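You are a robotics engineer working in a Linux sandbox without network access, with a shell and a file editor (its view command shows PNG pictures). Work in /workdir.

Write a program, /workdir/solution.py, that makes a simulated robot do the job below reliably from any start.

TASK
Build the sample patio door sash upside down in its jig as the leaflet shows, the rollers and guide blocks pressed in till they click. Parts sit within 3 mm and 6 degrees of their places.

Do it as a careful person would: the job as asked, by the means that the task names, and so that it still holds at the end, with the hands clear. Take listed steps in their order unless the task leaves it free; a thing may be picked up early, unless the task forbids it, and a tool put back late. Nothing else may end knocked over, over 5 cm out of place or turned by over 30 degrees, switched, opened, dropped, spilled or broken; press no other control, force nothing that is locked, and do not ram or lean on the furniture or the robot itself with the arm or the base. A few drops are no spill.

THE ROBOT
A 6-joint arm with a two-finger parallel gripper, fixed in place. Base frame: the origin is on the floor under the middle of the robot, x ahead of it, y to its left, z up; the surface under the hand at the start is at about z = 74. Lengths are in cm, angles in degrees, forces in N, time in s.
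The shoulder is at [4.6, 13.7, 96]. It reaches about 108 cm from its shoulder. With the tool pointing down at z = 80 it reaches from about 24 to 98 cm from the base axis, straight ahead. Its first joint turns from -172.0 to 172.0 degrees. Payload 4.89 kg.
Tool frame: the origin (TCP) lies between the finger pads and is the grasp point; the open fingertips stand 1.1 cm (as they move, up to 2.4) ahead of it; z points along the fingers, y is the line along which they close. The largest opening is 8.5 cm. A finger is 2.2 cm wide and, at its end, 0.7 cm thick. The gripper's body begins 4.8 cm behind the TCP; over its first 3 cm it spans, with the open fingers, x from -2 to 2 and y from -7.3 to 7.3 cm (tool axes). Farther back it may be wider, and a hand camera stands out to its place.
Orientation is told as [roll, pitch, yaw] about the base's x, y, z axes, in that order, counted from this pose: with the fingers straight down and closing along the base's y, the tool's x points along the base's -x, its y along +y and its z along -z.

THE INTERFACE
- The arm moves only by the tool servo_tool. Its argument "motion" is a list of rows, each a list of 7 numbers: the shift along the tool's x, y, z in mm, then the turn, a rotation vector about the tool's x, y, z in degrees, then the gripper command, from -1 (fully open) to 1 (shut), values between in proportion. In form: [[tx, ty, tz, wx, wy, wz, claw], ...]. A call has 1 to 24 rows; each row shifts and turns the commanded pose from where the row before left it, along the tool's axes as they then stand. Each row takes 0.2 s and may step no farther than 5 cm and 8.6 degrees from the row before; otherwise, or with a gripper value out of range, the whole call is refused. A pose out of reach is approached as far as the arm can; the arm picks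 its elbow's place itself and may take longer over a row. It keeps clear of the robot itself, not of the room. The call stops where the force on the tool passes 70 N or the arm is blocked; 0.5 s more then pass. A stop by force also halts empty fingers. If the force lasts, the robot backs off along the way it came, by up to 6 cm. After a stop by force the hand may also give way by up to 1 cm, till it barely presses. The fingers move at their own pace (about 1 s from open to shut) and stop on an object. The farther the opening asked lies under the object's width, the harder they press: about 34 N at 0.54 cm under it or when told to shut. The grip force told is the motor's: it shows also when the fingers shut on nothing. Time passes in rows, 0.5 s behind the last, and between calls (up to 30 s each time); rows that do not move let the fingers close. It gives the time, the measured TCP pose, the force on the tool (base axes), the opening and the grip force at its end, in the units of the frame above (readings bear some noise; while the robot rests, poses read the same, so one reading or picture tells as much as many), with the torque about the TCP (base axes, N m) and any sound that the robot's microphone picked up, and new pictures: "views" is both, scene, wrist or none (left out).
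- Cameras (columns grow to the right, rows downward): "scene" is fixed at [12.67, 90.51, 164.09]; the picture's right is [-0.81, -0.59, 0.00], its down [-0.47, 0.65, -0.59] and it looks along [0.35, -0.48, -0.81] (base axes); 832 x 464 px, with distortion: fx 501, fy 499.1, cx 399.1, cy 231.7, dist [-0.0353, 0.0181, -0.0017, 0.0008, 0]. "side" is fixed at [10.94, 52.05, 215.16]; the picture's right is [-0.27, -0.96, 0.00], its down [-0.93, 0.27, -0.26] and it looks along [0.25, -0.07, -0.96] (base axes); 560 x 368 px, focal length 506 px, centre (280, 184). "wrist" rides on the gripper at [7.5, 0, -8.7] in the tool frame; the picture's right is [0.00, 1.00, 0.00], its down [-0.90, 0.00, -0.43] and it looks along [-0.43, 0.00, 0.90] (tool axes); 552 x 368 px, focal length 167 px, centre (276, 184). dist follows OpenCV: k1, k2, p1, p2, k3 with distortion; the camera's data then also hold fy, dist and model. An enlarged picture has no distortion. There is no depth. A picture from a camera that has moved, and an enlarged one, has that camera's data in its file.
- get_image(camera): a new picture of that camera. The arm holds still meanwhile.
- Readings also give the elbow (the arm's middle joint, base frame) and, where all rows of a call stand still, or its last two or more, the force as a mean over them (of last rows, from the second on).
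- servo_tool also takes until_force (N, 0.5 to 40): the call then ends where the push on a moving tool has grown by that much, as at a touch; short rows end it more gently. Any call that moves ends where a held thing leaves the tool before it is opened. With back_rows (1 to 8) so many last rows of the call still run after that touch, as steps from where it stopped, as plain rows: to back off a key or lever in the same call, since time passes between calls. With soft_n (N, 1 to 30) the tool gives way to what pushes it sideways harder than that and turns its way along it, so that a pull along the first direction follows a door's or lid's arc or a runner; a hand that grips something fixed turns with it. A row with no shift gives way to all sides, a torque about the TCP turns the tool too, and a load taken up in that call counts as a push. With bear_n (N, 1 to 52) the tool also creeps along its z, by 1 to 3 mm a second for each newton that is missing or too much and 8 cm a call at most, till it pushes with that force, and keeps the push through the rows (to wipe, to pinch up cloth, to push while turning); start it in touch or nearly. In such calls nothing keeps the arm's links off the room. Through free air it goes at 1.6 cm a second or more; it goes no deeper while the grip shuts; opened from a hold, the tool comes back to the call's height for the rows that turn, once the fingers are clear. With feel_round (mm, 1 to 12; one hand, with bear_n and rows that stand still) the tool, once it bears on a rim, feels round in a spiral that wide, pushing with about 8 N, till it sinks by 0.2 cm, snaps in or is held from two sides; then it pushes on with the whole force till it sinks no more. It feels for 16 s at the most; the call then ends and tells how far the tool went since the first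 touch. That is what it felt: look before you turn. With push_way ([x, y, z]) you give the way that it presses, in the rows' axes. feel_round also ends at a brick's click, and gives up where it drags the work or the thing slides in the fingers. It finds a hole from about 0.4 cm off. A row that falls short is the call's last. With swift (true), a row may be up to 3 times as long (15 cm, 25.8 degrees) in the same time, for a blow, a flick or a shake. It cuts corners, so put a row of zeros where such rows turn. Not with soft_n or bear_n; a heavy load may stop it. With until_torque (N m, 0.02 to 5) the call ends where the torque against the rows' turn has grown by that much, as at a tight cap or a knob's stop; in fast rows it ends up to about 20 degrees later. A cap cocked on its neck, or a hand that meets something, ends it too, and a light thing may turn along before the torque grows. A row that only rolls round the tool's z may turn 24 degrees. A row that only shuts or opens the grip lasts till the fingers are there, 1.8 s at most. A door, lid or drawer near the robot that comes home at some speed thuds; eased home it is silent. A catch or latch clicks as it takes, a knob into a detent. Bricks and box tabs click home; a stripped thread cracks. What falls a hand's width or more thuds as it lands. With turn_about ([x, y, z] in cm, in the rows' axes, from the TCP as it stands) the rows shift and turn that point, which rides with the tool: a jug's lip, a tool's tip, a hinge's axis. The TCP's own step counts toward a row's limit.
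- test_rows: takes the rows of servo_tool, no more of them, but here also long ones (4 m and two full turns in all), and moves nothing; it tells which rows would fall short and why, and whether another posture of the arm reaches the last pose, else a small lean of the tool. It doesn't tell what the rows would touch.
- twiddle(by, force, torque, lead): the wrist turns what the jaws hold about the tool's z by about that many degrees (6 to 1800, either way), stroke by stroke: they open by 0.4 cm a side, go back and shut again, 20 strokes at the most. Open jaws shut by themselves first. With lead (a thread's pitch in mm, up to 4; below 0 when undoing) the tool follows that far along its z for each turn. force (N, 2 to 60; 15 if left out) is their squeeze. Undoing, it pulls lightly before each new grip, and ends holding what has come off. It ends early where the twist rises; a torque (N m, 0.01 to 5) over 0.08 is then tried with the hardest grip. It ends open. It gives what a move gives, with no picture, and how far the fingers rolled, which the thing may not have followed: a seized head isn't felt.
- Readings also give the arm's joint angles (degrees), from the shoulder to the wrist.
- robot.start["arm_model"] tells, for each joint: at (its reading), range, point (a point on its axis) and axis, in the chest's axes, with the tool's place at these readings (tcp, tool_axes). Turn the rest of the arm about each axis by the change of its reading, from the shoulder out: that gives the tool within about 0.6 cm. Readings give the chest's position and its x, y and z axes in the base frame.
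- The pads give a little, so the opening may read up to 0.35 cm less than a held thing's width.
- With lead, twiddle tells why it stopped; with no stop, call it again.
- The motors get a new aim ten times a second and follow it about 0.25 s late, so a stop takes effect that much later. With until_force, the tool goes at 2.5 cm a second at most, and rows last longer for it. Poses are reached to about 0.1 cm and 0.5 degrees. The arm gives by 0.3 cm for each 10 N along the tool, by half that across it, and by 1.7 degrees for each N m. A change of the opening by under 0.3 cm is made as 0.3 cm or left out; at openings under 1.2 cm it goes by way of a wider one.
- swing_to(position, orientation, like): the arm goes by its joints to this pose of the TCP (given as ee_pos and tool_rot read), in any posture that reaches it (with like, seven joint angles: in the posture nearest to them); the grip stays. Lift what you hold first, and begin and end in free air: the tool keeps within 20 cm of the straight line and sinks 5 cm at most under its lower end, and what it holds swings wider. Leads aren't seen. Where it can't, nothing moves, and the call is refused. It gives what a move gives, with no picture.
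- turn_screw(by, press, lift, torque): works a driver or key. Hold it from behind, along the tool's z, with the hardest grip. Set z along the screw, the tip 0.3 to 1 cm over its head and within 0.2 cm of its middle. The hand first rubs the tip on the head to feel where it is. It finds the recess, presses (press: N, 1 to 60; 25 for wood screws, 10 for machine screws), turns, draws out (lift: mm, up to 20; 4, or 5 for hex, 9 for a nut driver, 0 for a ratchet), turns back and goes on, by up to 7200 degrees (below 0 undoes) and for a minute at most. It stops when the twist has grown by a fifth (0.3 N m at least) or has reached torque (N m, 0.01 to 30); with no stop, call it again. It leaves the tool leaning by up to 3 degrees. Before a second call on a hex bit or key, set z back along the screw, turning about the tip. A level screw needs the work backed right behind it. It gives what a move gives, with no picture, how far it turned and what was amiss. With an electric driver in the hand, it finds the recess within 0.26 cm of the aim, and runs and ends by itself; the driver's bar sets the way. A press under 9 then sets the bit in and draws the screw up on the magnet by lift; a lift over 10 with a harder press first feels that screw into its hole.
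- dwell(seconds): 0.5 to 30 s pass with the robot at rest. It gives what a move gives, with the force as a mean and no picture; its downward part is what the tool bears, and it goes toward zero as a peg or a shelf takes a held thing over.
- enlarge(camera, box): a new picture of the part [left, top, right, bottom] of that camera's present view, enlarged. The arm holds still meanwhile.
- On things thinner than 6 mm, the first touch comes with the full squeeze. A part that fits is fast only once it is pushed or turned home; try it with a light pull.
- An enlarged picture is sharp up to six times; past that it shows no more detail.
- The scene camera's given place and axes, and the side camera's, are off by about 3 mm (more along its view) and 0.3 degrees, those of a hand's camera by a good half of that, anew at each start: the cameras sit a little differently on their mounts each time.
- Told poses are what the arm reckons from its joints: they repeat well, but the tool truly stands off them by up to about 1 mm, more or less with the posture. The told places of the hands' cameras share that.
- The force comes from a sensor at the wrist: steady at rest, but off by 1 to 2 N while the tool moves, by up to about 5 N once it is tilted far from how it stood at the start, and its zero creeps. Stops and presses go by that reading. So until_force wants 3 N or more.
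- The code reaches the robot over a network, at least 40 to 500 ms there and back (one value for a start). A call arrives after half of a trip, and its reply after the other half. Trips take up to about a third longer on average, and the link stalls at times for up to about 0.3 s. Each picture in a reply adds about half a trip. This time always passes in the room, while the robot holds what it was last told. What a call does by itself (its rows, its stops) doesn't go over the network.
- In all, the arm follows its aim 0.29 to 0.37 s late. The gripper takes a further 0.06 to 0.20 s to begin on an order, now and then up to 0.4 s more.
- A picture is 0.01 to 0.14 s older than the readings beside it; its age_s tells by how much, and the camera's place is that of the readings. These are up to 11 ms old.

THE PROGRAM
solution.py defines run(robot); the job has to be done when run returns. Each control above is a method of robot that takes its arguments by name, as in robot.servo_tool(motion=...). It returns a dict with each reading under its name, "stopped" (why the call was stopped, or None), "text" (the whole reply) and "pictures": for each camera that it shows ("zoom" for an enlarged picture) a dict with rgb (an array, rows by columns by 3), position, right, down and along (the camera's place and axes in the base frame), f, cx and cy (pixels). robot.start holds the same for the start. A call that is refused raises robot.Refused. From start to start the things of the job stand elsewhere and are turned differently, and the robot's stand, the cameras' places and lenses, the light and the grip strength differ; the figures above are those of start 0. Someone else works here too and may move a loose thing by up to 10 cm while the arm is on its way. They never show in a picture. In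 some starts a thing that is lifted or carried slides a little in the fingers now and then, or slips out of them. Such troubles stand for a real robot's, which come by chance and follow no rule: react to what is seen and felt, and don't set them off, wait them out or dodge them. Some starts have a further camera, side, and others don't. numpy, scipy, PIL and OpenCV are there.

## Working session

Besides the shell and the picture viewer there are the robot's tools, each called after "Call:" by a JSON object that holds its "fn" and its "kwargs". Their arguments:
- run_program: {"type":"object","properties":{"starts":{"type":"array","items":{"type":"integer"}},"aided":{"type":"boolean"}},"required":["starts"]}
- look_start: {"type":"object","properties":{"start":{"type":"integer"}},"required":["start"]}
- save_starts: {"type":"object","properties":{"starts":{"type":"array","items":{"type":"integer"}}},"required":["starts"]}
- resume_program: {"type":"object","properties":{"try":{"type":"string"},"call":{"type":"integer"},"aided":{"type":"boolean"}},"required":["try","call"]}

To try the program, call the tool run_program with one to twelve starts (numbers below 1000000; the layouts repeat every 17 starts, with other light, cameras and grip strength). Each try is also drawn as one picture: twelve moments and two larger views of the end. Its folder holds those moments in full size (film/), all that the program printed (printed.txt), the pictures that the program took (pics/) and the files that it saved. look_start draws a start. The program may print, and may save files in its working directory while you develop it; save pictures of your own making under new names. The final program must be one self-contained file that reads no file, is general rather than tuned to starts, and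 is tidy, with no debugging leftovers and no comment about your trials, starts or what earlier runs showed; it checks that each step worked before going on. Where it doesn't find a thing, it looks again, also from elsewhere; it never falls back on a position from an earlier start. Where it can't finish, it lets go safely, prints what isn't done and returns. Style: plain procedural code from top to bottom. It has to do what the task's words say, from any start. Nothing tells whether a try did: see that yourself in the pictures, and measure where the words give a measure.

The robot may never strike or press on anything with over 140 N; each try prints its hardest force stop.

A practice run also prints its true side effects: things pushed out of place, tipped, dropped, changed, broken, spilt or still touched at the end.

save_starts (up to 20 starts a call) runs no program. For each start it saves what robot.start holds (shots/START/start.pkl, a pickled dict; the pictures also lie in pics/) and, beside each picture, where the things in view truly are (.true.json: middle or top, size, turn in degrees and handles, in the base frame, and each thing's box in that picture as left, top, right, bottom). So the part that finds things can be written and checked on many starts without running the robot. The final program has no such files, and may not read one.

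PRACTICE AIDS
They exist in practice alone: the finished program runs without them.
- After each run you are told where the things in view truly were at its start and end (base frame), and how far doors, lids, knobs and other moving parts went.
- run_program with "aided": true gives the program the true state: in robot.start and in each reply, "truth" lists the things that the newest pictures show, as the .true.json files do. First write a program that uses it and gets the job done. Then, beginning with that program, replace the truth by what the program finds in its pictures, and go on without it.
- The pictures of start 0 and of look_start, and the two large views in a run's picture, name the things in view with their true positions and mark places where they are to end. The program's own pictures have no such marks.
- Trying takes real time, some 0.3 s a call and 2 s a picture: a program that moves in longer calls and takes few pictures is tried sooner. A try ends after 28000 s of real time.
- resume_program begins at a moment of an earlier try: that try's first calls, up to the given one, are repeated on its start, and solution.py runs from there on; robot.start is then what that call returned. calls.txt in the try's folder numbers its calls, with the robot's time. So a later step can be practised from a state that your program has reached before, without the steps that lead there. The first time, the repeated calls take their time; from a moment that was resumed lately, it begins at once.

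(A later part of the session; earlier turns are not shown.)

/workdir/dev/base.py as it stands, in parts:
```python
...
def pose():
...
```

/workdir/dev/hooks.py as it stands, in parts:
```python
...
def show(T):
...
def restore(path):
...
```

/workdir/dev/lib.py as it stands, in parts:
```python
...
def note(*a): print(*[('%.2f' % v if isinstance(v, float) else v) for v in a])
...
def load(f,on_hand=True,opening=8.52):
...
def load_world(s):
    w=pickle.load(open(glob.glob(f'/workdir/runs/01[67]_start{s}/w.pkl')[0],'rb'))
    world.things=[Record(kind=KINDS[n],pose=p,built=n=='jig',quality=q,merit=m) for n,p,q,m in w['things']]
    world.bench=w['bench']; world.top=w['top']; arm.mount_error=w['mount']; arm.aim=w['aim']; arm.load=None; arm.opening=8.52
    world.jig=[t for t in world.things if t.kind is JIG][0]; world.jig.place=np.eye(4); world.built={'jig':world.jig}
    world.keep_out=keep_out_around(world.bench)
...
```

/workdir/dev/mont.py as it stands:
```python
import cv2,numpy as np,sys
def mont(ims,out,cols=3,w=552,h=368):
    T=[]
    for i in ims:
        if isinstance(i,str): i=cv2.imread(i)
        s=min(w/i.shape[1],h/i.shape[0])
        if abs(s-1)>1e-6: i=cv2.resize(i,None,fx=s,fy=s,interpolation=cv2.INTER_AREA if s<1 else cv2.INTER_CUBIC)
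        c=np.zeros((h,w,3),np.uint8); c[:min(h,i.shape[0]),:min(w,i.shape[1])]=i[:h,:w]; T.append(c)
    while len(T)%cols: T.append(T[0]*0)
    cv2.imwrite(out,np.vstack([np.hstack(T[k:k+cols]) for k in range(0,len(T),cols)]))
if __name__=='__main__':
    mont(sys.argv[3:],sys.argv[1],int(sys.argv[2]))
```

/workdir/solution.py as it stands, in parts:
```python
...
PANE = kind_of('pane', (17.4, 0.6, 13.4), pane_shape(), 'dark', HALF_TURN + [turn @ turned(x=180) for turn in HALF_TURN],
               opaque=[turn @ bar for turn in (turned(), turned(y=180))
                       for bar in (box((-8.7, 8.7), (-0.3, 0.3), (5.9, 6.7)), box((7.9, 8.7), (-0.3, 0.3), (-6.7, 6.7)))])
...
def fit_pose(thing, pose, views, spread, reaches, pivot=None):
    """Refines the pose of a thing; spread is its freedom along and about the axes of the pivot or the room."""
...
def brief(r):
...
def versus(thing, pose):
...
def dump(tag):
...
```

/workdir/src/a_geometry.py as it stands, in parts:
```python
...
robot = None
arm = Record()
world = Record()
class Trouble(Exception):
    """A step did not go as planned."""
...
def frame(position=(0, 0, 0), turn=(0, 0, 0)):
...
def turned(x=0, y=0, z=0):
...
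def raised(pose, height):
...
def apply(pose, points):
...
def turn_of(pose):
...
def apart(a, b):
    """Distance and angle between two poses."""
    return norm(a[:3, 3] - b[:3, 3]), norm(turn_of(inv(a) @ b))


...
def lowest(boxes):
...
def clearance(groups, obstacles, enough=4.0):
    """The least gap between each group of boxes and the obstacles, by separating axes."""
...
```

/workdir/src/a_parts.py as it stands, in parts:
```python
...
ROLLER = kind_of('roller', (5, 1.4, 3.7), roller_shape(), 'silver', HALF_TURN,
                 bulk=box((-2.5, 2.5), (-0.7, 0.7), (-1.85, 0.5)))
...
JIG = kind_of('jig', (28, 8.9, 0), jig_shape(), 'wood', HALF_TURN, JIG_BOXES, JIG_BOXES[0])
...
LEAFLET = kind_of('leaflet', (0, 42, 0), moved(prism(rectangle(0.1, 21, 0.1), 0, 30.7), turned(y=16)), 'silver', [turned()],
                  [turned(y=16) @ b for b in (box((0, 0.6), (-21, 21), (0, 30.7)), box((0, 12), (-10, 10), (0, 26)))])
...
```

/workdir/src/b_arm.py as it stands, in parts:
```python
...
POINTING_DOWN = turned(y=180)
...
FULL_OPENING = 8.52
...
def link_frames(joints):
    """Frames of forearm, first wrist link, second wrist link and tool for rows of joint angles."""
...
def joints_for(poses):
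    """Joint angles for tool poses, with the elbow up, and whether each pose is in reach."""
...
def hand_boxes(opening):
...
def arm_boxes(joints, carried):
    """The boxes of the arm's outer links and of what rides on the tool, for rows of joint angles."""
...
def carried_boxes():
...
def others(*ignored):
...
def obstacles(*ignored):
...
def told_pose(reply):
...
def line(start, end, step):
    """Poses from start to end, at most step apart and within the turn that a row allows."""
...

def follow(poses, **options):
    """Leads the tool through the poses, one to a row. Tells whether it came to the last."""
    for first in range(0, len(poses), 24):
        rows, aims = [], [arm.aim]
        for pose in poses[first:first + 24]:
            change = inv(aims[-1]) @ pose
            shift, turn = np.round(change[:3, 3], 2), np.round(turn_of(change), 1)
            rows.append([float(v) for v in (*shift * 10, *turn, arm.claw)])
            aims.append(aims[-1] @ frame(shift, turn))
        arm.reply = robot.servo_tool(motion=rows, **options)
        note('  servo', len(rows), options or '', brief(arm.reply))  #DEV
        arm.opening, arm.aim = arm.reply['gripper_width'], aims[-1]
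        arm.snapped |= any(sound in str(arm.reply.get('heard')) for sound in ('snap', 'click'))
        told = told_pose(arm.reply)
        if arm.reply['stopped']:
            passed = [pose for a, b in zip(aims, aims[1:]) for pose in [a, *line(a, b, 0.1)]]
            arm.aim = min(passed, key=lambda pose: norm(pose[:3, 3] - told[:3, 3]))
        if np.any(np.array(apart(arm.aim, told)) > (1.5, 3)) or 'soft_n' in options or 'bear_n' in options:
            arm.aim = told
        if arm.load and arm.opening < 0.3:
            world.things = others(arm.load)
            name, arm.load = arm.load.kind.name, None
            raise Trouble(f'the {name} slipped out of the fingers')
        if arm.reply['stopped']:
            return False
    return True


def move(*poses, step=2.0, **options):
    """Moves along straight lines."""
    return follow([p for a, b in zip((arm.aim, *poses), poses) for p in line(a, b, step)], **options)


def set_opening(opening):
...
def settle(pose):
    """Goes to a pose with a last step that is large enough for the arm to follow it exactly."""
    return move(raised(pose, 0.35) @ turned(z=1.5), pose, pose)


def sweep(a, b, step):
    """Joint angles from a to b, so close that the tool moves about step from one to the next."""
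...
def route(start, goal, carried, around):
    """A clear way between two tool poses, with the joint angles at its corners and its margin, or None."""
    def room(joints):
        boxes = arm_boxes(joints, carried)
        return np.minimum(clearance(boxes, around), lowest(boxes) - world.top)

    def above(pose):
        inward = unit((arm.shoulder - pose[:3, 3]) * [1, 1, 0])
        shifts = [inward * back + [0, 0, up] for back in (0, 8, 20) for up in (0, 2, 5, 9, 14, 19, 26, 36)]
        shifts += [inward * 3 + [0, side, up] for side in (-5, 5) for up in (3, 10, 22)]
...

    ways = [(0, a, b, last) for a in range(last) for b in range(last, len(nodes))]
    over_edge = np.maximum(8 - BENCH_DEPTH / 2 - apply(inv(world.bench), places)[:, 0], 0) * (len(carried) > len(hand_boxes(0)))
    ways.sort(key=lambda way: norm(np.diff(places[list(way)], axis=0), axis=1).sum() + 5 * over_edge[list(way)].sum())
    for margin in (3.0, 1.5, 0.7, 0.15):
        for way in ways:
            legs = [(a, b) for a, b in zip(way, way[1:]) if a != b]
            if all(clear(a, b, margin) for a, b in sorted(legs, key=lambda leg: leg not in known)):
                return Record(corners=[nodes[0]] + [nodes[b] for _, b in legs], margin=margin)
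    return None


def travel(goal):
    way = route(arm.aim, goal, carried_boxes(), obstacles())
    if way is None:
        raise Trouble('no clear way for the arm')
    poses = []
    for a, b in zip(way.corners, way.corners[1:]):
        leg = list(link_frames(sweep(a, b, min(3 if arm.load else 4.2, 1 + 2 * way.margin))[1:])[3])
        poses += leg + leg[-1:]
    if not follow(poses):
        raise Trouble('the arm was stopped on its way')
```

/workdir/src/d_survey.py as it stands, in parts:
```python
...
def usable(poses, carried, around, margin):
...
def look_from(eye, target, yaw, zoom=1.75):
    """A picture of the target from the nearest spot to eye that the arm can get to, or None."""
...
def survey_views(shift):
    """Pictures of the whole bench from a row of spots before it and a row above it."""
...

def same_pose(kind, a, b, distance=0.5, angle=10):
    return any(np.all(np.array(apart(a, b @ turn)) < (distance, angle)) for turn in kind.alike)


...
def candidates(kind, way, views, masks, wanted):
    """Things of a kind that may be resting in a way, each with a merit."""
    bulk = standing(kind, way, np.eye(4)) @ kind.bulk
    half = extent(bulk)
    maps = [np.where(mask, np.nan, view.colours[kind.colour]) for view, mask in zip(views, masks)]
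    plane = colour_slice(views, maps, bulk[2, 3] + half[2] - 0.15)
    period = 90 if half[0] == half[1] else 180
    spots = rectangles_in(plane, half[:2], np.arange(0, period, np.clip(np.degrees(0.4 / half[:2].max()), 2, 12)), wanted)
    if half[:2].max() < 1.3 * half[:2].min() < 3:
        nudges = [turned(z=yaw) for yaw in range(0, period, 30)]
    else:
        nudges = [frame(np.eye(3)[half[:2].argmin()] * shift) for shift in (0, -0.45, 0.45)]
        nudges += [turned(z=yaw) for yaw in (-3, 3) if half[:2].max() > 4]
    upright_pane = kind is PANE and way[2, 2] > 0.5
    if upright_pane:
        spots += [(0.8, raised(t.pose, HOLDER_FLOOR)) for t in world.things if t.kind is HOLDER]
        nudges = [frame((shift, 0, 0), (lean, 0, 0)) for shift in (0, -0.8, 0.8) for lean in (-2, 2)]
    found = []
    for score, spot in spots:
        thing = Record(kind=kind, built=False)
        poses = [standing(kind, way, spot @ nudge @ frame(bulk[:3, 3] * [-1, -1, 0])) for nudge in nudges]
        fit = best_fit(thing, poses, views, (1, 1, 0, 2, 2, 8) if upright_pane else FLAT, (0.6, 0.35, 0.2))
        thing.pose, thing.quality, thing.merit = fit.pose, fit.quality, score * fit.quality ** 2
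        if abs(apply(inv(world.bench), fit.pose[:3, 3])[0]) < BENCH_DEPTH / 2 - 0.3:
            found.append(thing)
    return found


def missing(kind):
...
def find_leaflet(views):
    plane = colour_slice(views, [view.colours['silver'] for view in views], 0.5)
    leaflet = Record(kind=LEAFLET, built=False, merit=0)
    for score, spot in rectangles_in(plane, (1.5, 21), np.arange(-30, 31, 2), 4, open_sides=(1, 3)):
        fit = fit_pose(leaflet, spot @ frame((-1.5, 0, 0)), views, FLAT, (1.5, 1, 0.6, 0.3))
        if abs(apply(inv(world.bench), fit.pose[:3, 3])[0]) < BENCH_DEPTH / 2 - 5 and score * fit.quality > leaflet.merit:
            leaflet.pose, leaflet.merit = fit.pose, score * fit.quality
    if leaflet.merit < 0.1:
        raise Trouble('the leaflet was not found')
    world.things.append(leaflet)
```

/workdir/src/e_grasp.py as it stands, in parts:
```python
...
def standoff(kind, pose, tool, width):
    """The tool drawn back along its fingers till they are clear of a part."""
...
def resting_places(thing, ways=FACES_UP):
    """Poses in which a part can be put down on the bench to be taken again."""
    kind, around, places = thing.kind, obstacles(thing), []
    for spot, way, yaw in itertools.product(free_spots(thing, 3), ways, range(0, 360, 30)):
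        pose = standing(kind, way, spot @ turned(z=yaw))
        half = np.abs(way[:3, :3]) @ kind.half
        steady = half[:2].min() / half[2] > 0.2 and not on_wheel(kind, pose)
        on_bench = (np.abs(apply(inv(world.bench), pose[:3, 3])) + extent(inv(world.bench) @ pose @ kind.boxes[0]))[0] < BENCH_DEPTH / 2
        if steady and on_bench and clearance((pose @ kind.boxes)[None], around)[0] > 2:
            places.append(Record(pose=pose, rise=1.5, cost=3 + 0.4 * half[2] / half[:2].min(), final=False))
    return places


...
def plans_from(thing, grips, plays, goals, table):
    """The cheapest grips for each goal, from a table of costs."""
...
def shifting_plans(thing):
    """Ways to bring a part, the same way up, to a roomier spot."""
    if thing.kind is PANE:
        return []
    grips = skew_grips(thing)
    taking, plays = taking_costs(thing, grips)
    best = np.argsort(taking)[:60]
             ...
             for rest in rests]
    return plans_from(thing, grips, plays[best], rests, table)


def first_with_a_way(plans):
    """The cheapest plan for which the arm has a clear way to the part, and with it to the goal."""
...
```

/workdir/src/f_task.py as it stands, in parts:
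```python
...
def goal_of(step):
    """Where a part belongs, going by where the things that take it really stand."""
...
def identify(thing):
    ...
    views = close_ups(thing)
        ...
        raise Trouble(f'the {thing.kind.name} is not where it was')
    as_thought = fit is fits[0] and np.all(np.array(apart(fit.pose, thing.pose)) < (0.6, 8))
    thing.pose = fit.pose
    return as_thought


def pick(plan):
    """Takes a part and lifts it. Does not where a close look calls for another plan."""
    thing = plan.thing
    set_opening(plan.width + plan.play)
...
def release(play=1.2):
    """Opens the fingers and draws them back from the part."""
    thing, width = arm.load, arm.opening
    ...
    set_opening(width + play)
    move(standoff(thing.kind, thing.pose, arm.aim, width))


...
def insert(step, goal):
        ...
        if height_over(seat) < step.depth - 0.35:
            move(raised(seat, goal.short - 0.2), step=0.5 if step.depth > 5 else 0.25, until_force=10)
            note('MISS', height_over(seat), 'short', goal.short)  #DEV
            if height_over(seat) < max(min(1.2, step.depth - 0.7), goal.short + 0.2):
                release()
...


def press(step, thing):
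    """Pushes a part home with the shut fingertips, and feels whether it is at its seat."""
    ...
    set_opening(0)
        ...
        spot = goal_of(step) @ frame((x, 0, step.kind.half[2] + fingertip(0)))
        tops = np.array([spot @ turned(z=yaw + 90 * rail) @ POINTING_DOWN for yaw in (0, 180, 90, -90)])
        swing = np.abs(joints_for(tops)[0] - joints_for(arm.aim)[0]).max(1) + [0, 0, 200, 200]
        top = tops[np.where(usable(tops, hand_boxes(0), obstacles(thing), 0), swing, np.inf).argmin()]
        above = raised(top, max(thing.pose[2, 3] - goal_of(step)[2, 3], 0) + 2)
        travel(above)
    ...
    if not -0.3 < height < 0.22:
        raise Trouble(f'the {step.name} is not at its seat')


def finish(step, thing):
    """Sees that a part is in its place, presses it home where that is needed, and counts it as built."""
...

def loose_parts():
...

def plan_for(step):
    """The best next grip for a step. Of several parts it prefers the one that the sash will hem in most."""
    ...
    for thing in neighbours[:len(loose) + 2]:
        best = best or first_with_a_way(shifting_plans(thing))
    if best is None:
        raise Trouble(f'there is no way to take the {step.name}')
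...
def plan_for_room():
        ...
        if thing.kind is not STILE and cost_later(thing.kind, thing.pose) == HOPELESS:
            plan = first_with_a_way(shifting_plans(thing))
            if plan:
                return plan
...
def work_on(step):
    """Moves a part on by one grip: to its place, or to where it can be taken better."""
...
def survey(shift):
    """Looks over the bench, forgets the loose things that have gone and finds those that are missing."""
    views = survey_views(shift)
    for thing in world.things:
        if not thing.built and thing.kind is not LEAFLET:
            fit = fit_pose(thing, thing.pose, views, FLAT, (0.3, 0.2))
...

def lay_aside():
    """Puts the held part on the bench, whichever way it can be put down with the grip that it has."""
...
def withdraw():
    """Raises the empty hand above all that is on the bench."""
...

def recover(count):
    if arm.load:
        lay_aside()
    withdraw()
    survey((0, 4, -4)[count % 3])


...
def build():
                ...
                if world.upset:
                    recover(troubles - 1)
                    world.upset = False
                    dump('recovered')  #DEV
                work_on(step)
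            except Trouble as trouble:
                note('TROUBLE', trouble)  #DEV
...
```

```bash
cd /workdir && cat > dev/ev.sh <<'E'
#!/bin/bash
# events of a run, from the first trouble on
for d in "$@"; do echo "== $d"; grep -nE 'STEP|TROUBLE|survey|stopped' $d/o.txt | grep -v 'changed by as much' | sed -e 's/  */ /g' -e 's/\[[0-9]*\] //' | awk '/STEP/{if(!t){last=$0;next}} /TROUBLE|stopped/{if(!t&&last)print last; t=3} /STEP/{t--} {print}' | cut -c1-${W:-170} | head -${N:-24}; done
E
chmod +x dev/ev.sh; dev/ev.sh runs/026_start2[0123]
```

```text
== runs/026_start20
190:STEP first upper peg corner peg 2.69 pick [70.55 63.15 79.75] [180. -15. 59.] place [73.54 22.08 93.15] [180. -15. 90.] 1.60 0.00 True
199:servo 23 t304.2 [69.63, 58.48, 97.04] [0.3, 14.8, -121.8] F[0.8, 0.2, -1.2] w0.0 stopped in row 6: the held thing left the tool; the commanded pose is now the measure
200:TROUBLE the corner peg slipped out of the fingers
214:survey: missing [] []
216:STEP first upper peg corner peg 2.36 pick [70.72 60.78 79.66] [180. -0. 149.5] place [73.54 22.56 93.06] [180. 0. 90.] 1.60 0.00 True
241:STEP second upper peg corner peg 2.96 pick [83.23 52.62 79.75] [180. 15. 173.6] place [73.55 42.87 93.15] [-180. 15. 89.9] 1.60 0.00 True
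267:STEP roller rail roller rail 1.28 pick [60.25 30.31 77.36] [180. 0. 98.6] place [73.52 32.45 93.36] [180. 0. 89.8] 2.60 0.00 True
190:STEP first upper peg corner peg 2.69 pick [70.55 63.15 79.75] [180. -15. 59.] place [73.54 22.08 93.15] [180. -15. 90.] 1.60 0.00 True
276:servo 14 t422.9 [64.63, 29.85, 93.21] [0.1, -0.1, -86.6] F[0.3, 0.7, -0.8] w0.0 stopped in row 7: the held thing left the tool; the commanded pose is now the measured
277:TROUBLE the roller rail slipped out of the fingers
289:survey: missing [] []
291:STEP roller rail roller rail 2.86 pick [57.41 29.72 76.57] [180. 0. 98.] place [61. 60. 76.57] [180. 0. 120.] 4.40 0 False
310:STEP roller rail roller rail 2.71 pick [61.02 60. 76.57] [180. 0. 119.9] place [61. 36. 76.57] [180. -0. 90.] 4.40 0 False
329:STEP roller rail roller rail 2.71 pick [60.98 36.01 76.57] [180. 0. 89.8] place [61. 60. 76.57] [180. 0. 120.] 4.40 0 False
== runs/026_start21
266:STEP first roller roller 13.67 pick [47.97 12.23 76.46] [180. -0. 146.7] place [61.61 32.02 95.66] [ 0.5 90. 0. ] 5.00 0.00 True
298:TROUBLE the first roller is not at its seat
313:survey: missing ['roller'] [('pane', 'ERR [ 1.2 -0.08 -0.04] yaw 89.8/-90.0 tilt 0.0/10'), ('roller rail', 'ERR [ 2.67 0. -0.04] yaw 89.5/-90.0 tilt 0.0/10'), ('stile
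315:STEP first roller roller 19.64 pick [64.8 18.51 76.46] [180. -0. -54.4] place [69.35 5.39 76.46] [180. -0. -60.] 5.00 0.00 False
335:STEP first roller roller 13.03 pick [68.63 6.58 76.46] [-180. 0. -60.] place [61.61 32.02 95.66] [ 0.5 90. 0. ] 5.00 0.00 True
367:TROUBLE the first roller is not at its seat
382:survey: missing ['roller'] [('pane', 'ERR [-1.4 -0.08 -0.04] yaw 89.8/-90.0 tilt 0.0/10'), ('roller rail', 'ERR [-2.73 0. -0.04] yaw 89.5/-90.0 tilt 0.0/10'), ('stile
384:TROUBLE no roller was found
400:survey: missing ['roller'] [('pane', 'ERR [-1.4 -0.08 -0.04] yaw 89.8/-90.0 tilt 0.0/10'), ('roller rail', 'ERR [-2.73 0. -0.04] yaw 89.5/-90.0 tilt 0.0/10'), ('stile
402:TROUBLE no roller was found
417:survey: missing ['roller'] [('pane', 'ERR [-1.4 -0.08 -0.04] yaw 89.8/-90.0 tilt 0.0/10'), ('roller rail', 'ERR [-2.73 0. -0.04] yaw 89.5/-90.0 tilt 0.0/10'), ('stile
419:TROUBLE no roller was found
432:survey: missing ['roller'] [('pane', 'ERR [-1.4 -0.08 -0.04] yaw 89.8/-90.0 tilt 0.0/10'), ('roller rail', 'ERR [-2.73 0. -0.04] yaw 89.5/-90.0 tilt 0.0/10'), ('stile
434:TROUBLE no roller was found
450:survey: missing ['roller'] [('pane', 'ERR [-1.4 -0.08 -0.04] yaw 89.8/-90.0 tilt 0.0/10'), ('roller rail', 'ERR [-2.73 0. -0.04] yaw 89.5/-90.0 tilt 0.0/10'), ('stile
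452:TROUBLE no roller was found
== runs/026_start22
281:STEP roller rail roller rail 1.21 pick [60.5 44.92 77.38] [180. 0. 84.3] place [73.47 47.67 93.38] [180. 0. 89.8] 2.60 0.00 True
291:TROUBLE the fingers did not get the roller rail
305:survey: missing [] []
307:STEP roller rail roller rail 1.31 pick [55.23 52.99 77.38] [-180. 0. 85.8] place [73.47 47.67 93.38] [180. 0. 89.8] 2.60 0.00 True
333:STEP first roller roller 13.09 pick [68.42 12.52 76.49] [-180. -0. 123.9] place [71.67 42.22 95.68] [ 0.2 90. 0. ] 5.00 0.00 True
365:TROUBLE the first roller is not at its seat
381:survey: missing ['roller'] [('pane', 'ERR [ 1.32 0.14 -0.02] yaw 90.0/-90.0 tilt 0.0/10'), ('stile', 'ERR [ 1.23 0.11 -0.12] yaw 89.8/90.0 tilt 0.0/10'), ('stile', 'E
383:STEP first roller roller 13.10 pick [59.8 26.55 76.49] [-180. 0. -156.7] place [71.67 42.22 95.68] [ 0.2 90. 0. ] 5.00 0.00 True
415:TROUBLE the first roller is not at its seat
437:survey: missing ['roller'] [('pane', 'ERR [-1.28 0.04 -0.02] yaw 90.0/-90.0 tilt 0.0/10'), ('stile', 'ERR [-1.27 0.11 -0.12] yaw 89.8/90.0 tilt 0.0/10'), ('stile', 'E
439:STEP first roller roller 19.19 pick [82.5 42.04 76.49] [180. -0. -5.2] place [60.35 51. 76.49] [180. 0. -0.] 5.00 0.00 False
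443:servo 3 t761.4 [82.33, 41.06, 75.42] [2.3, -14.3, 172.3] F[2.8, -0.8, 6.3] w7.92 stopped in row 3: the force on the tool passed its limit at 267 N (the readings are f
444:TROUBLE the arm was stopped on its way
464:survey: missing ['roller'] []
466:STEP first roller roller 12.52 pick [80.59 40.99 76.71] [180. 15. -20.1] place [60.27 50.53 76.71] [-180. 15. -60.] 6.00 30 False
477:TROUBLE no clear way for the arm
503:survey: missing ['roller'] []
505:STEP first roller roller 13.20 pick [59.94 37.5 76.49] [180. 0. -89.4] place [71.67 42.22 95.68] [ 0.2 90. 0. ] 5.00 0.00 True
624:TROUBLE the first roller would not go in
650:survey: missing ['roller'] []
652:STEP first roller roller 13.20 pick [60.11 37.49 76.49] [-180. -0. -90.7] place [71.67 42.22 95.68] [ 0.2 90. 0. ] 5.00 0.00 True
771:TROUBLE the first roller would not go in
795:survey: missing ['roller'] []
797:STEP first roller roller 13.21 pick [60.05 37.53 76.49] [-180. 0. -90.] place [71.67 42.22 95.68] [ 0.2 90. 0. ] 5.00 0.00 True
== runs/026_start23
```

```bash
cd /workdir && f(){ sed -n "$2p" runs/$1/o.txt | sed -e 's/  */ /g' -e 's/\[[0-9]*\] //' -e 's/stopped in row \([0-9]*\): the force on the tool changed.*/STOP \1/' | cut -c1-150; }; f 026_start21 274,298; echo; f 026_start22 439,443
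```

```text
servo 2 t397.1 [48.14, 12.27, 77.87] [0.0, -0.1, -33.8] F[0.4, -0.3, -0.9] w5.0 
servo 24 t403.0 [63.15, 23.57, 105.64] [3.1, -72.7, -5.1] F[2.1, -1.7, 0.9] w5.0 
servo 11 t406.0 [61.73, 32.0, 98.8] [81.6, -89.8, -82.2] F[1.7, -1.7, 1.6] w5.0 
servo 3 t407.5 [61.74, 31.99, 98.84] [31.0, -89.8, -31.6] F[1.7, -1.5, 1.5] w5.0 
alt 0.76 0.78 [0.03 0.59] ERR [ 0.01 -0.03 0.05] yaw 89.4/89.0 tilt 0.2/0
hold roller [ 0.01 0.02 -0.05] [ 0.02 0.23 -0.19] 0.76 188 ERR [ 0.04 -0.03 0.06] yaw 89.3/89.0 tilt 0.4/0
base roller rail [-0.05 0. 0. ] 0.14 0.92 76 ERR [-0.08 -0.1 -0.04] yaw 89.3/-91.0 tilt 0.0/0
servo 1 t410.7 [61.75, 31.99, 98.25] [129.8, -89.6, -130.5] F[1.9, -1.4, 1.5] w5.0 
servo 3 t412.2 [61.76, 32.0, 97.13] [160.6, -89.4, -161.3] F[2.0, -1.9, 1.5] w5.0 
servo 8 {'until_force': 5} t414.6 [61.73, 32.0, 96.16] [159.8, -89.4, -160.5] F[2.2, -1.6, 1.6] w5.0 
ENTRY first roller (0, 0, 0) 0.66
servo 3 {'until_force': 10} t416.1 [61.72, 31.99, 95.45] [168.8, -89.4, -169.4] F[1.9, -1.0, 3.9] w5.0 
MISS 0.98 short 1.20
servo 1 t417.6 [61.72, 31.99, 95.46] [172.5, -89.4, -173.2] F[1.9, -1.0, 3.0] w6.19 
servo 4 t419.2 [54.26, 32.06, 95.39] [170.0, -89.4, -170.6] F[2.5, -1.4, 2.0] w6.19 
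servo 3 t420.7 [54.28, 32.06, 95.4] [136.4, -89.6, -137.1] F[2.1, -1.5, 1.9] w6.19 
placed first roller [0.01 0. 0.29] [ 0.02 -0.01 0. ] 0.17 39 ERR [2.92 0.01 0.25] yaw 89.5/90.0 tilt 0.0/10
servo 1 t422.9 [54.28, 32.06, 95.4] [136.1, -89.6, -136.8] F[2.0, -1.5, 2.0] w0.0 
servo 24 t428.8 [56.42, 28.08, 105.34] [-0.2, -0.2, 89.5] F[0.6, 0.0, -0.4] w0.0 
servo 4 t430.4 [63.43, 32.03, 100.4] [-0.1, -0.1, 89.5] F[0.2, -0.3, 0.2] w0.0 
servo 3 t431.9 [63.43, 32.02, 100.4] [-0.2, -0.2, 89.5] F[0.0, -0.4, 0.2] w0.0 
servo 15 {'until_force': 7} t435.8 [63.43, 32.02, 97.47] [-0.2, -0.2, 89.5] F[0.3, -0.5, 0.1] w0.0 
PRESS first roller 7 -0.66
servo 2 t437.1 [63.46, 32.04, 100.57] [-0.2, -0.2, 89.5] F[0.1, -0.2, -0.6] w0.0 
TROUBLE the first roller is not at its seat

STEP first roller roller 19.19 pick [82.5 42.04 76.49] [180. -0. -5.2] place [60.35 51. 76.49] [180. 0. -0.] 5.00 0.00 False
servo 1 t746.5 [58.77, 74.56, 111.61] [8.5, -27.3, -2.2] F[0.6, 0.9, 2.2] w7.03 
servo 24 t753.8 [74.63, 57.72, 101.43] [-12.7, 2.1, 98.3] F[0.2, 0.1, 1.5] w7.03 
servo 24 t759.8 [82.95, 42.09, 85.79] [0.3, -0.6, 174.7] F[2.1, 0.9, 12.5] w7.03 
servo 3 t761.4 [82.33, 41.06, 75.42] [2.3, -14.3, 172.3] F[2.8, -0.8, 6.3] w7.92 stopped in row 3: the force on the tool passed its limit at 267 N (th
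```

```bash
cd /workdir && grep DUMP runs/026_start22/o.txt | sed -n '10,15p' | tr '\n' ' '; cat > /tmp/r.py <<'E'
exec(open('/workdir/dev/lib.py').read())
import re
n=[int(l.split()[2]) for l in open('runs/026_start22/o.txt').readlines()[:439] if 'DUMP' in l][-1]
restore('runs/026_start22/s_%03d.pkl'%n)
t=min((t for t in loose_parts() if t.kind is ROLLER),key=lambda t:abs(t.pose[0,3]-82.5)); print(show(t.pose))
tool=frame((82.5,42.04,80.49))@turned(z=174.8)@POINTING_DOWN
way=route(arm.aim,tool,hand_boxes(7.03),obstacles()); print(way.margin,[show(link_frames(c)[3][0]) for c in way.corners])
poses=[]
for a, b in zip(way.corners, way.corners[1:]):
    leg = list(link_frames(sweep(a, b, min(4.2, 1 + 2 * way.margin))[1:])[3]); poses += leg + leg[-1:]
print(len(poses),[show(p) for p in poses[46:]])
for z in (85.8,80.5):
  J=joints_for(frame((82.5,42.04,z))@turned(z=174.8)@POINTING_DOWN)[0]; B=arm_boxes(J,hand_boxes(7.03)); print(J.round())
  for u in world.things:
    if u.built or u.kind is LEAFLET:
        P=u.pose if u.kind in (JIG,LEAFLET) else frame((74.8,0,74.8),(0,10,0))@frame((-74.8,0,-74.8))@u.pose
        c=[clearance(B[0,m][None,None],P@u.kind.boxes)[0] for m in range(B.shape[1])]
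        if min(c)<1.5: print(u.kind.name,np.argmin(c),round(min(c),1),'upright',clearance(B,u.pose@u.kind.boxes))
E
python3 /tmp/r.py; grep -n "t759.8\|t761.4" runs/026_start22/o.txt | cut -c1-400
```

```text
[48] DUMP 239 recovered [50] DUMP 258 roller rail [54] DUMP 284 trouble [56] DUMP 301 recovered [59] DUMP 327 trouble [65] DUMP 344 recovered [82.15 42.07 74.68] [-90.    0.   84.8]
0.7 ['[ 58.72  74.51 111.74] [171.3  27.3 177.9]', '[82.5  42.04 94.49] [180.    0.   -5.2]', '[82.5  42.04 80.49] [180.    0.   -5.2]']
51 ['[82.93 42.2  87.45] [180.    0.   -5.2]', '[82.88 42.18 85.12] [180.    0.   -5.2]', '[82.74 42.13 82.8 ] [180.    0.   -5.2]', '[82.5  42.04 80.49] [180.    0.   -5.2]', '[82.5  42.04 80.49] [180.    0.   -5.2]']
[[  20.   62.   37.   99.   90. -155.]]
corner peg 6 0.9 upright [1.65]
roller rail 8 -1.9 upright [0.53]
[[  20.   64.   40.  104.   90. -155.]]
pane 8 -1.3 upright [1.49]
stile 8 0.7 upright [0.93]
corner peg 6 0.9 upright [1.65]
roller rail 8 -2.9 upright [0.53]
442:[74]   servo 24  t759.8 [82.95, 42.09, 85.79] [0.3, -0.6, 174.7] F[2.1, 0.9, 12.5] w7.03  
443:[74]   servo 3  t761.4 [82.33, 41.06, 75.42] [2.3, -14.3, 172.3] F[2.8, -0.8, 6.3] w7.92 stopped in row 3: the force on the tool passed its limit at 267 N (the readings are from a stops so far: 1, the hardest at 267 N
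```

```bash
cd /workdir && python3 - <<'E'
p='src/b_arm.py'; s=open(p).read()
a=s.index("def follow("); b=s.index("def move(")
s=s[:a]+'''def send(poses, options):
    """One call of the arm, with a row for each pose. Keeps track of where the tool is told to be."""
    rows, aims = [], [arm.aim]
    for pose in poses:
        change = inv(aims[-1]) @ pose
        shift, turn = np.round(change[:3, 3], 2), np.round(turn_of(change), 1)
        rows.append([float(v) for v in (*shift * 10, *turn, arm.claw)])
        aims.append(aims[-1] @ frame(shift, turn))
    arm.reply = robot.servo_tool(motion=rows, **options)
    arm.opening, arm.aim, told = arm.reply['gripper_width'], aims[-1], told_pose(arm.reply)
    arm.snapped |= any(sound in str(arm.reply.get('heard')) for sound in ('snap', 'click'))
    if arm.reply['stopped']:
        passed = [pose for a, b in zip(aims, aims[1:]) for pose in [a, *line(a, b, 0.1)]]
        nearest = min(passed, key=lambda pose: apart(pose, told) @ [1, 0.1])
        arm.aim = nearest if (apart(nearest, told) < (0.5, 2)).all() else told
    note('  servo', len(rows), options or '', apart(arm.aim, told), brief(arm.reply))  #DEV
    return aims


def follow(poses, **options):
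    """Leads the tool through the poses. Tells whether it came to the last."""
    for first in range(0, len(poses), 24):
        aims = send(poses[first:first + 24], options)
        if arm.load and arm.opening < 0.3:
            world.things = others(arm.load)
            name, arm.load = arm.load.kind.name, None
            raise Trouble(f'the {name} slipped out of the fingers')
        if arm.reply['stopped']:
            return False
        if (apart(arm.aim, told_pose(arm.reply)) > (1.2, 4)).any():
            send(aims[-2:-10:-1], {})
            raise Trouble('something is in the way of the arm')
    return True


'''+s[b:]
a=s.index("def travel(")
s=s[:a]+'''def travel(goal):
    """Goes to a pose along a clear way; slowly and by feel where it is tight or leads down among the things."""
    carried, around = carried_boxes(), obstacles()
    corners = route(arm.aim, goal, carried, around)
    if corners is None:
        raise Trouble('no clear way for the arm')
    legs = [sweep(a, b, 3 if arm.load else 4.2) for a, b in zip(corners, corners[1:])]
    joints = np.vstack([corners[0]] + [rows for leg in legs for rows in (leg[1:], leg[-1])])
    boxes = arm_boxes(joints, carried)
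    heights = lowest(boxes) - world.top
    wary = (clearance(boxes, around)[1:] < 1.2) | ((heights[1:] < 13) & (np.diff(heights) < -0.3))
    poses = zip(link_frames(joints[1:])[3], wary | np.r_[False, wary[:-1]])
    for slowly, stretch in itertools.groupby(poses, key=lambda item: item[1]):
        if not follow([pose for pose, _ in stretch], **(dict(until_force=12) if slowly else {})):
            raise Trouble('the arm was stopped on its way')
'''
s=s.replace("return Record(corners=[nodes[0]] + [nodes[b] for _, b in legs], margin=margin)","return [nodes[0]] + [nodes[b] for _, b in legs]")
s=s.replace('''"""A clear way between two tool poses, with the joint angles at its corners and its margin, or None."""''','''"""Joint angles at the corners of a clear way between two tool poses, or None."""''')
s=s.replace("    return move(raised(pose, 0.35) @ turned(z=1.5), pose, pose)","    return move(raised(pose, 0.35) @ turned(z=1.5), pose, pose, step=0.9)")
open(p,'w').write(s)

p='src/a_geometry.py'; s=open(p).read()
s=s.replace("    return norm(a[:3, 3] - b[:3, 3]), norm(turn_of(inv(a) @ b))","    return np.array([norm(a[:3, 3] - b[:3, 3]), norm(turn_of(inv(a) @ b))])")
open(p,'w').write(s)
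p='src/d_survey.py'; s=open(p).read()
s=s.replace("np.all(np.array(apart(a, b @ turn)) < (distance, angle))","(apart(a, b @ turn) < (distance, angle)).all()")
open(p,'w').write(s)
p='src/e_grasp.py'; s=open(p).read()
s=s.replace("half[:2].min() / half[2] > 0.2 and","half[:2].min() / half[2] > 0.1 and")
s=s.replace("""    if thing.kind is PANE:
        return []
    grips = skew""","""    if thing.kind is PANE or any(thing is other for other in world.shifted):
        return []
    grips = skew""")
s=s.replace("""    return plans_from(thing, grips, plays[best], rests, table)""","""    return plans_from(thing, grips, plays[best], rests, table)""")
open(p,'w').write(s)

p='src/f_task.py'; s=open(p).read()
s=s.replace("np.all(np.array(apart(fit.pose, thing.pose)) < (0.6, 8))","(apart(fit.pose, thing.pose) < (0.6, 8)).all()")
s=s.replace('''    """Opens the fingers and draws them back from the part."""''','''    """Opens the fingers, lifts them off whatever they touch and draws them back from the part."""''')
s=s.replace("    move(standoff(thing.kind, thing.pose, arm.aim, width))\n","    move(raised(arm.aim, 0.6), raised(arm.aim, 0.6), standoff(thing.kind, thing.pose, raised(arm.aim, 0.6), width), step=1)\n")
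s=s.replace("move(raised(seat, goal.short - 0.2), step=","move(raised(seat, goal.short or -0.2), step=")
s=s.replace("goal.short + 0.2):","goal.short + 0.25):")
s=s.replace("""        best = best or first_with_a_way(shifting_plans(thing))
""","""        best = best or shifting_plan(thing)
""").replace("            plan = first_with_a_way(shifting_plans(thing))\n","            plan = shifting_plan(thing)\n")
s=s.replace("def plan_for(step):",'''def shifting_plan(thing):
    """The best way to give a part more room, or None. Each part gets two turns at most."""
    plan = first_with_a_way(shifting_plans(thing)) if thing.shifts < 2 else None
    thing.shifts += plan is not None
    return plan


def plan_for(step):''')
a=s.index("def lay_aside"); 
s=s[:a]+'''def right_sash(views):
    """Pushes the sash upright with the fingers if it has tipped against the side of the jig."""
    top = world.built.get('roller rail') or world.built.get('pane')
    if top is None:
        return
    foot = world.jig.pose @ frame((0, 0, 0.8))
    fits = [fit_pose(top, foot @ turned(x=lean) @ inv(foot) @ top.pose, views, (0, 0.1, 0.1, 3, 0, 0), (0.8, 0.4, 0.2), foot)
            for lean in (0, -5, 5, -10, 10)]
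    leaning = max(fits, key=lambda fit: fit.evidence).pose
    note('lean', apart(leaning, top.pose), np.array([f.evidence for f in fits]), versus(top, leaning))  #DEV
    if apart(leaning, top.pose)[1] < 2.5:
        return
    grip = frame((0, 0, top.kind.half[2] - 0.4))
    upright = reachable_turn(top.pose @ grip, (0, 180))
    between = frame(0.6 * (leaning @ grip - upright)[:3, 3] * [1, 1, 0]) @ upright
    set_opening(FULL_OPENING)
    travel(raised(between, 7))
    if move(between, upright, step=0.5, until_force=10):
        for opening in np.linspace(7, 2 * top.kind.half[1] + 0.4, 5):
            set_opening(opening)
        set_opening(5)
    move(raised(arm.aim, 7))
    raise Trouble('the sash had tipped')


def look_in_place(step):
    """Looks whether a part that is not on the bench has got into its place, and if so finishes the step."""
    thing, goal = part_of(step.kind, goal_of(step)), goal_of(step)
    top = apply(goal, (0, 0, step.kind.half[2]))
    views = [look_from(top + [-9, side, 15], top, 0, 1.75 if step.kind.half[0] > 3 else 2.5) for side in (-8, 8)]
    views = [view for view in views if view]
    fit = max((fit_pose(thing, raised(goal, height), views, (0.05, 0.05, 0.3, 2, 2, 0.5), (0.3, 0.2, 0.12))
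               for height in np.arange(0, min(step.depth, 2.4), 0.5)), key=lambda fit: fit.evidence)
    note('in place?', step.name, (fit.pose - goal)[:3, 3], float(fit.quality), fit.count, versus(thing, fit.pose))  #DEV
    if fit.quality > 0.55:
        thing.pose = fit.pose
        press(step, thing)
        count_as_built(step, thing)


'''+s[a:]
s=s.replace("""        thing.pose = fit.pose
        press(step, thing)
        thing.pose = goal_of(step)
    else:
        thing.pose = fit_pose(thing, thing.pose, views, (0.05, 0.05, 0, 0, 0, 0.5), (0.3, 0.12, 0.08)).pose
    thing.built, thing.place, world.built[step.name] = True, step.place, thing
""","""        thing.pose = fit.pose
        press(step, thing)
    else:
        thing.pose = fit_pose(thing, thing.pose, views, (0.05, 0.05, 0, 0, 0, 0.5), (0.3, 0.12, 0.08)).pose
    count_as_built(step, thing)
""")
s=s.replace("def finish(step, thing):",'''def count_as_built(step, thing):
    thing.built, thing.place, world.built[step.name] = True, step.place, thing
    world.things = others(thing) + [thing]


def finish(step, thing):''')
s=s.replace("""        raise Trouble(f'the {step.name} is not at its seat')
""","""        raise Trouble(f'the {step.name} is not at its seat')
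    thing.pose = goal_of(step)
""")
s=s.replace("""        tops = np.array([spot @ turned(z=yaw + 90 * rail) @ POINTING_DOWN for yaw in (0, 180, 90, -90)])
        swing = np.abs(joints_for(tops)[0] - joints_for(arm.aim)[0]).max(1) + [0, 0, 200, 200]
        top = tops[np.where(usable(tops, hand_boxes(0), obstacles(thing), 0), swing, np.inf).argmin()]
""","""        top = reachable_turn(spot, (90, -90) if rail else (0, 180))
""")
s=s.replace("def press(step, thing):",'''def reachable_turn(spot, yaws):
    """The tool pointing down at a spot on top of the sash, in that of the yaws that is easiest to get to."""
    tools = np.array([spot @ turned(z=yaw) @ POINTING_DOWN for yaw in yaws])
    swing = np.abs(joints_for(tools)[0] - joints_for(arm.aim)[0]).max(1)
    return tools[(swing + 1000 * ~usable(raised(tools, 3), hand_boxes(0), obstacles(), 0.5)).argmin()]


def press(step, thing):''')
s=s.replace("""    views = survey_views(shift)
    for thing in world.things:""","""    views = survey_views(shift)
    right_sash(views)
    for thing in world.things:""")
s=s.replace("""def recover(count):
    if arm.load:
        lay_aside()
    withdraw()
    survey((0, 4, -4)[count % 3])
""","""def recover(step, count):
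    if arm.load:
        lay_aside()
    withdraw()
    survey((0, 4, -4)[count % 3])
    if missing(step.kind):
        look_in_place(step)
""")
s=s.replace("""                    recover(troubles - 1)
                    world.upset = False
                    dump('recovered')  #DEV
                work_on(step)
""","""                    recover(step, troubles - 1)
                    world.upset = False
                    dump('recovered')  #DEV
                else:
                    work_on(step)
""")
open(p,'w').write(s)
p='src/e_grasp.py'; s=open(p).read()
s=s.replace("if thing.kind is PANE or any(thing is other for other in world.shifted):","if thing.kind is PANE:")
open(p,'w').write(s)
p='src/d_survey.py'; s=open(p).read()
s=s.replace("thing = Record(kind=kind, built=False)\n","thing = part_of(kind, spot)\n").replace("leaflet = Record(kind=LEAFLET, built=False, merit=0)","leaflet = part_of(LEAFLET, world.bench)")
s=s.replace("def same_pose(",'''def part_of(kind, pose):
    return Record(kind=kind, pose=pose, built=False, merit=0, shifts=0)


def same_pose(''')
open(p,'w').write(s)
E
sed -i 's/Record(kind=KINDS\[n\],pose=p,/Record(kind=KINDS[n],pose=p,shifts=0,/' dev/lib.py
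python3 dev/build.py; python3 -m pyflakes solution.py 2>&1 | head
```

```text
solution.py 1626 lines
python3.13: No module named pyflakes
```

Call:
{"fn": "run_program", "kwargs": {"starts": [20,21], "aided": true}}

```text
start 20: the program ran to its end; ended at 1000 s after 508 calls; force stops 0; side effects: none; picture: runs/027_start20/film.png
truly, at the start (base frame, cm): head rail middle [58.8, 56.7, 75.6], turned 114.0 degrees; corner peg middle [70.7, 63.6, 76.5], turned -122.0 degrees; corner peg middle [71.5, 55.5, 76.5], turned 103.0 degrees; corner peg middle [83.6, 52.6, 76.5], turned -9.0 degrees; corner peg middle [53.5, 39.1, 76.5], turned -105.0 degrees; sash stile middle [68.5, 8.3, 80.0], turned 175.0 degrees; sash stile middle [69.9, 14.2, 80.0], turned -145.0 degrees; acrylic pane middle [78.6, 62.2, 81.5], turned -89.0 degrees; roller rail middle [60.2, 30.4, 76.2], turned -81.0 degrees; dust seal middle [91.7, 24.9, 75.2], turned -89.0 degrees; sash roller middle [68.9, -2.2, 74.7], turned -1.0 degrees; guide block middle [68.0, 21.8, 75.1], turned -170.0 degrees; sash roller middle [81.0, 12.1, 74.7], turned -113.0 degrees; guide block middle [59.9, 16.0, 75.1], turned -91.0 degrees; track brush middle [78.7, -20.3, 78.3], turned -90.0 degrees; oil bottle middle [82.0, -14.3, 78.9], turned -90.0 degrees
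truly, at the end (base frame, cm): head rail middle [73.5, 32.6, 76.4], turned 90.0 degrees; corner peg middle [73.6, 22.7, 89.9], turned -90.0 degrees; corner peg middle [73.5, 42.5, 77.9], turned 90.0 degrees; corner peg middle [73.6, 42.5, 89.9], turned -90.0 degrees; corner peg middle [73.6, 22.6, 77.9], turned -180.0 degrees; sash stile middle [73.6, 22.6, 84.0], turned 90.0 degrees; sash stile middle [73.6, 42.5, 84.0], turned -90.0 degrees; acrylic pane middle [73.6, 32.6, 83.9], turned -90.0 degrees; roller rail middle [73.6, 32.6, 92.2], turned -90.0 degrees; dust seal middle [70.9, 4.1, 75.2], turned -120.0 degrees; sash roller middle [73.6, 27.1, 93.9], turned 90.0 degrees; guide block middle [17.5, -0.8, 5.7], turned 105.0 degrees; sash roller middle [73.6, 38.1, 93.9], turned -91.0 degrees; guide block middle [73.6, 22.7, 94.3], turned -90.0 degrees
Stopped: there is no way to take the second guide block
Not done: second guide block, dust seal

start 21: the program ran to its end; ended at 784 s after 371 calls; force stops 0; side effects: none; picture: runs/027_start21/film.png
truly, at the start (base frame, cm): head rail middle [49.0, 65.0, 75.6], turned -90.0 degrees; corner peg middle [54.5, 54.0, 76.5], turned 97.0 degrees; corner peg middle [49.1, 44.4, 76.5], turned 99.0 degrees; corner peg middle [54.3, 49.4, 76.5], turned 150.0 degrees; corner peg middle [53.1, 66.3, 76.5], turned -58.0 degrees; sash stile middle [54.5, 0.2, 80.0], turned -97.0 degrees; sash stile middle [62.5, 11.9, 80.0], turned 66.0 degrees; acrylic pane middle [67.5, 68.9, 81.5], turned -92.0 degrees; roller rail middle [52.2, 30.0, 76.2], turned -77.0 degrees; dust seal middle [76.3, 19.9, 75.2], turned -165.0 degrees; sash roller middle [64.5, 19.1, 74.7], turned -144.0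 degrees; guide block middle [53.6, 11.9, 75.1], turned -152.0 degrees; sash roller middle [47.6, 12.6, 74.7], turned 57.0 degrees; guide block middle [80.9, 25.0, 75.1], turned -139.0 degrees; leaflet middle [81.9, 53.6, 88.7], turned -95.0 degrees
truly, at the end (base frame, cm): head rail middle [63.5, 37.5, 76.4], turned -90.0 degrees; corner peg middle [63.5, 47.4, 77.9], turned 90.0 degrees; corner peg middle [63.5, 27.5, 77.9], turned 90.0 degrees; corner peg middle [63.5, 47.4, 89.9], turned 180.0 degrees; corner peg middle [63.5, 27.5, 89.9], turned -90.0 degrees; sash stile middle [63.5, 47.4, 84.0], turned -91.0 degrees; sash stile middle [63.5, 27.5, 84.0], turned 90.0 degrees; acrylic pane middle [63.5, 37.4, 83.9], turned -90.0 degrees; roller rail middle [63.5, 37.5, 92.2], turned -90.0 degrees; dust seal middle [63.5, 37.4, 94.4], turned -90.0 degrees; sash roller middle [63.5, 43.0, 93.9], turned 90.0 degrees; guide block middle [63.5, 47.4, 94.3], turned 180.0 degrees; sash roller middle [63.4, 32.0, 93.9], turned 90.0 degrees; guide block middle [63.4, 27.6, 94.3], turned -90.0 degrees; leaflet middle [81.9, 53.6, 88.7], turned -95.0 degrees; pane holder middle [67.8, 68.9, 75.5], turned -92.0 degrees
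The sash is built.
```

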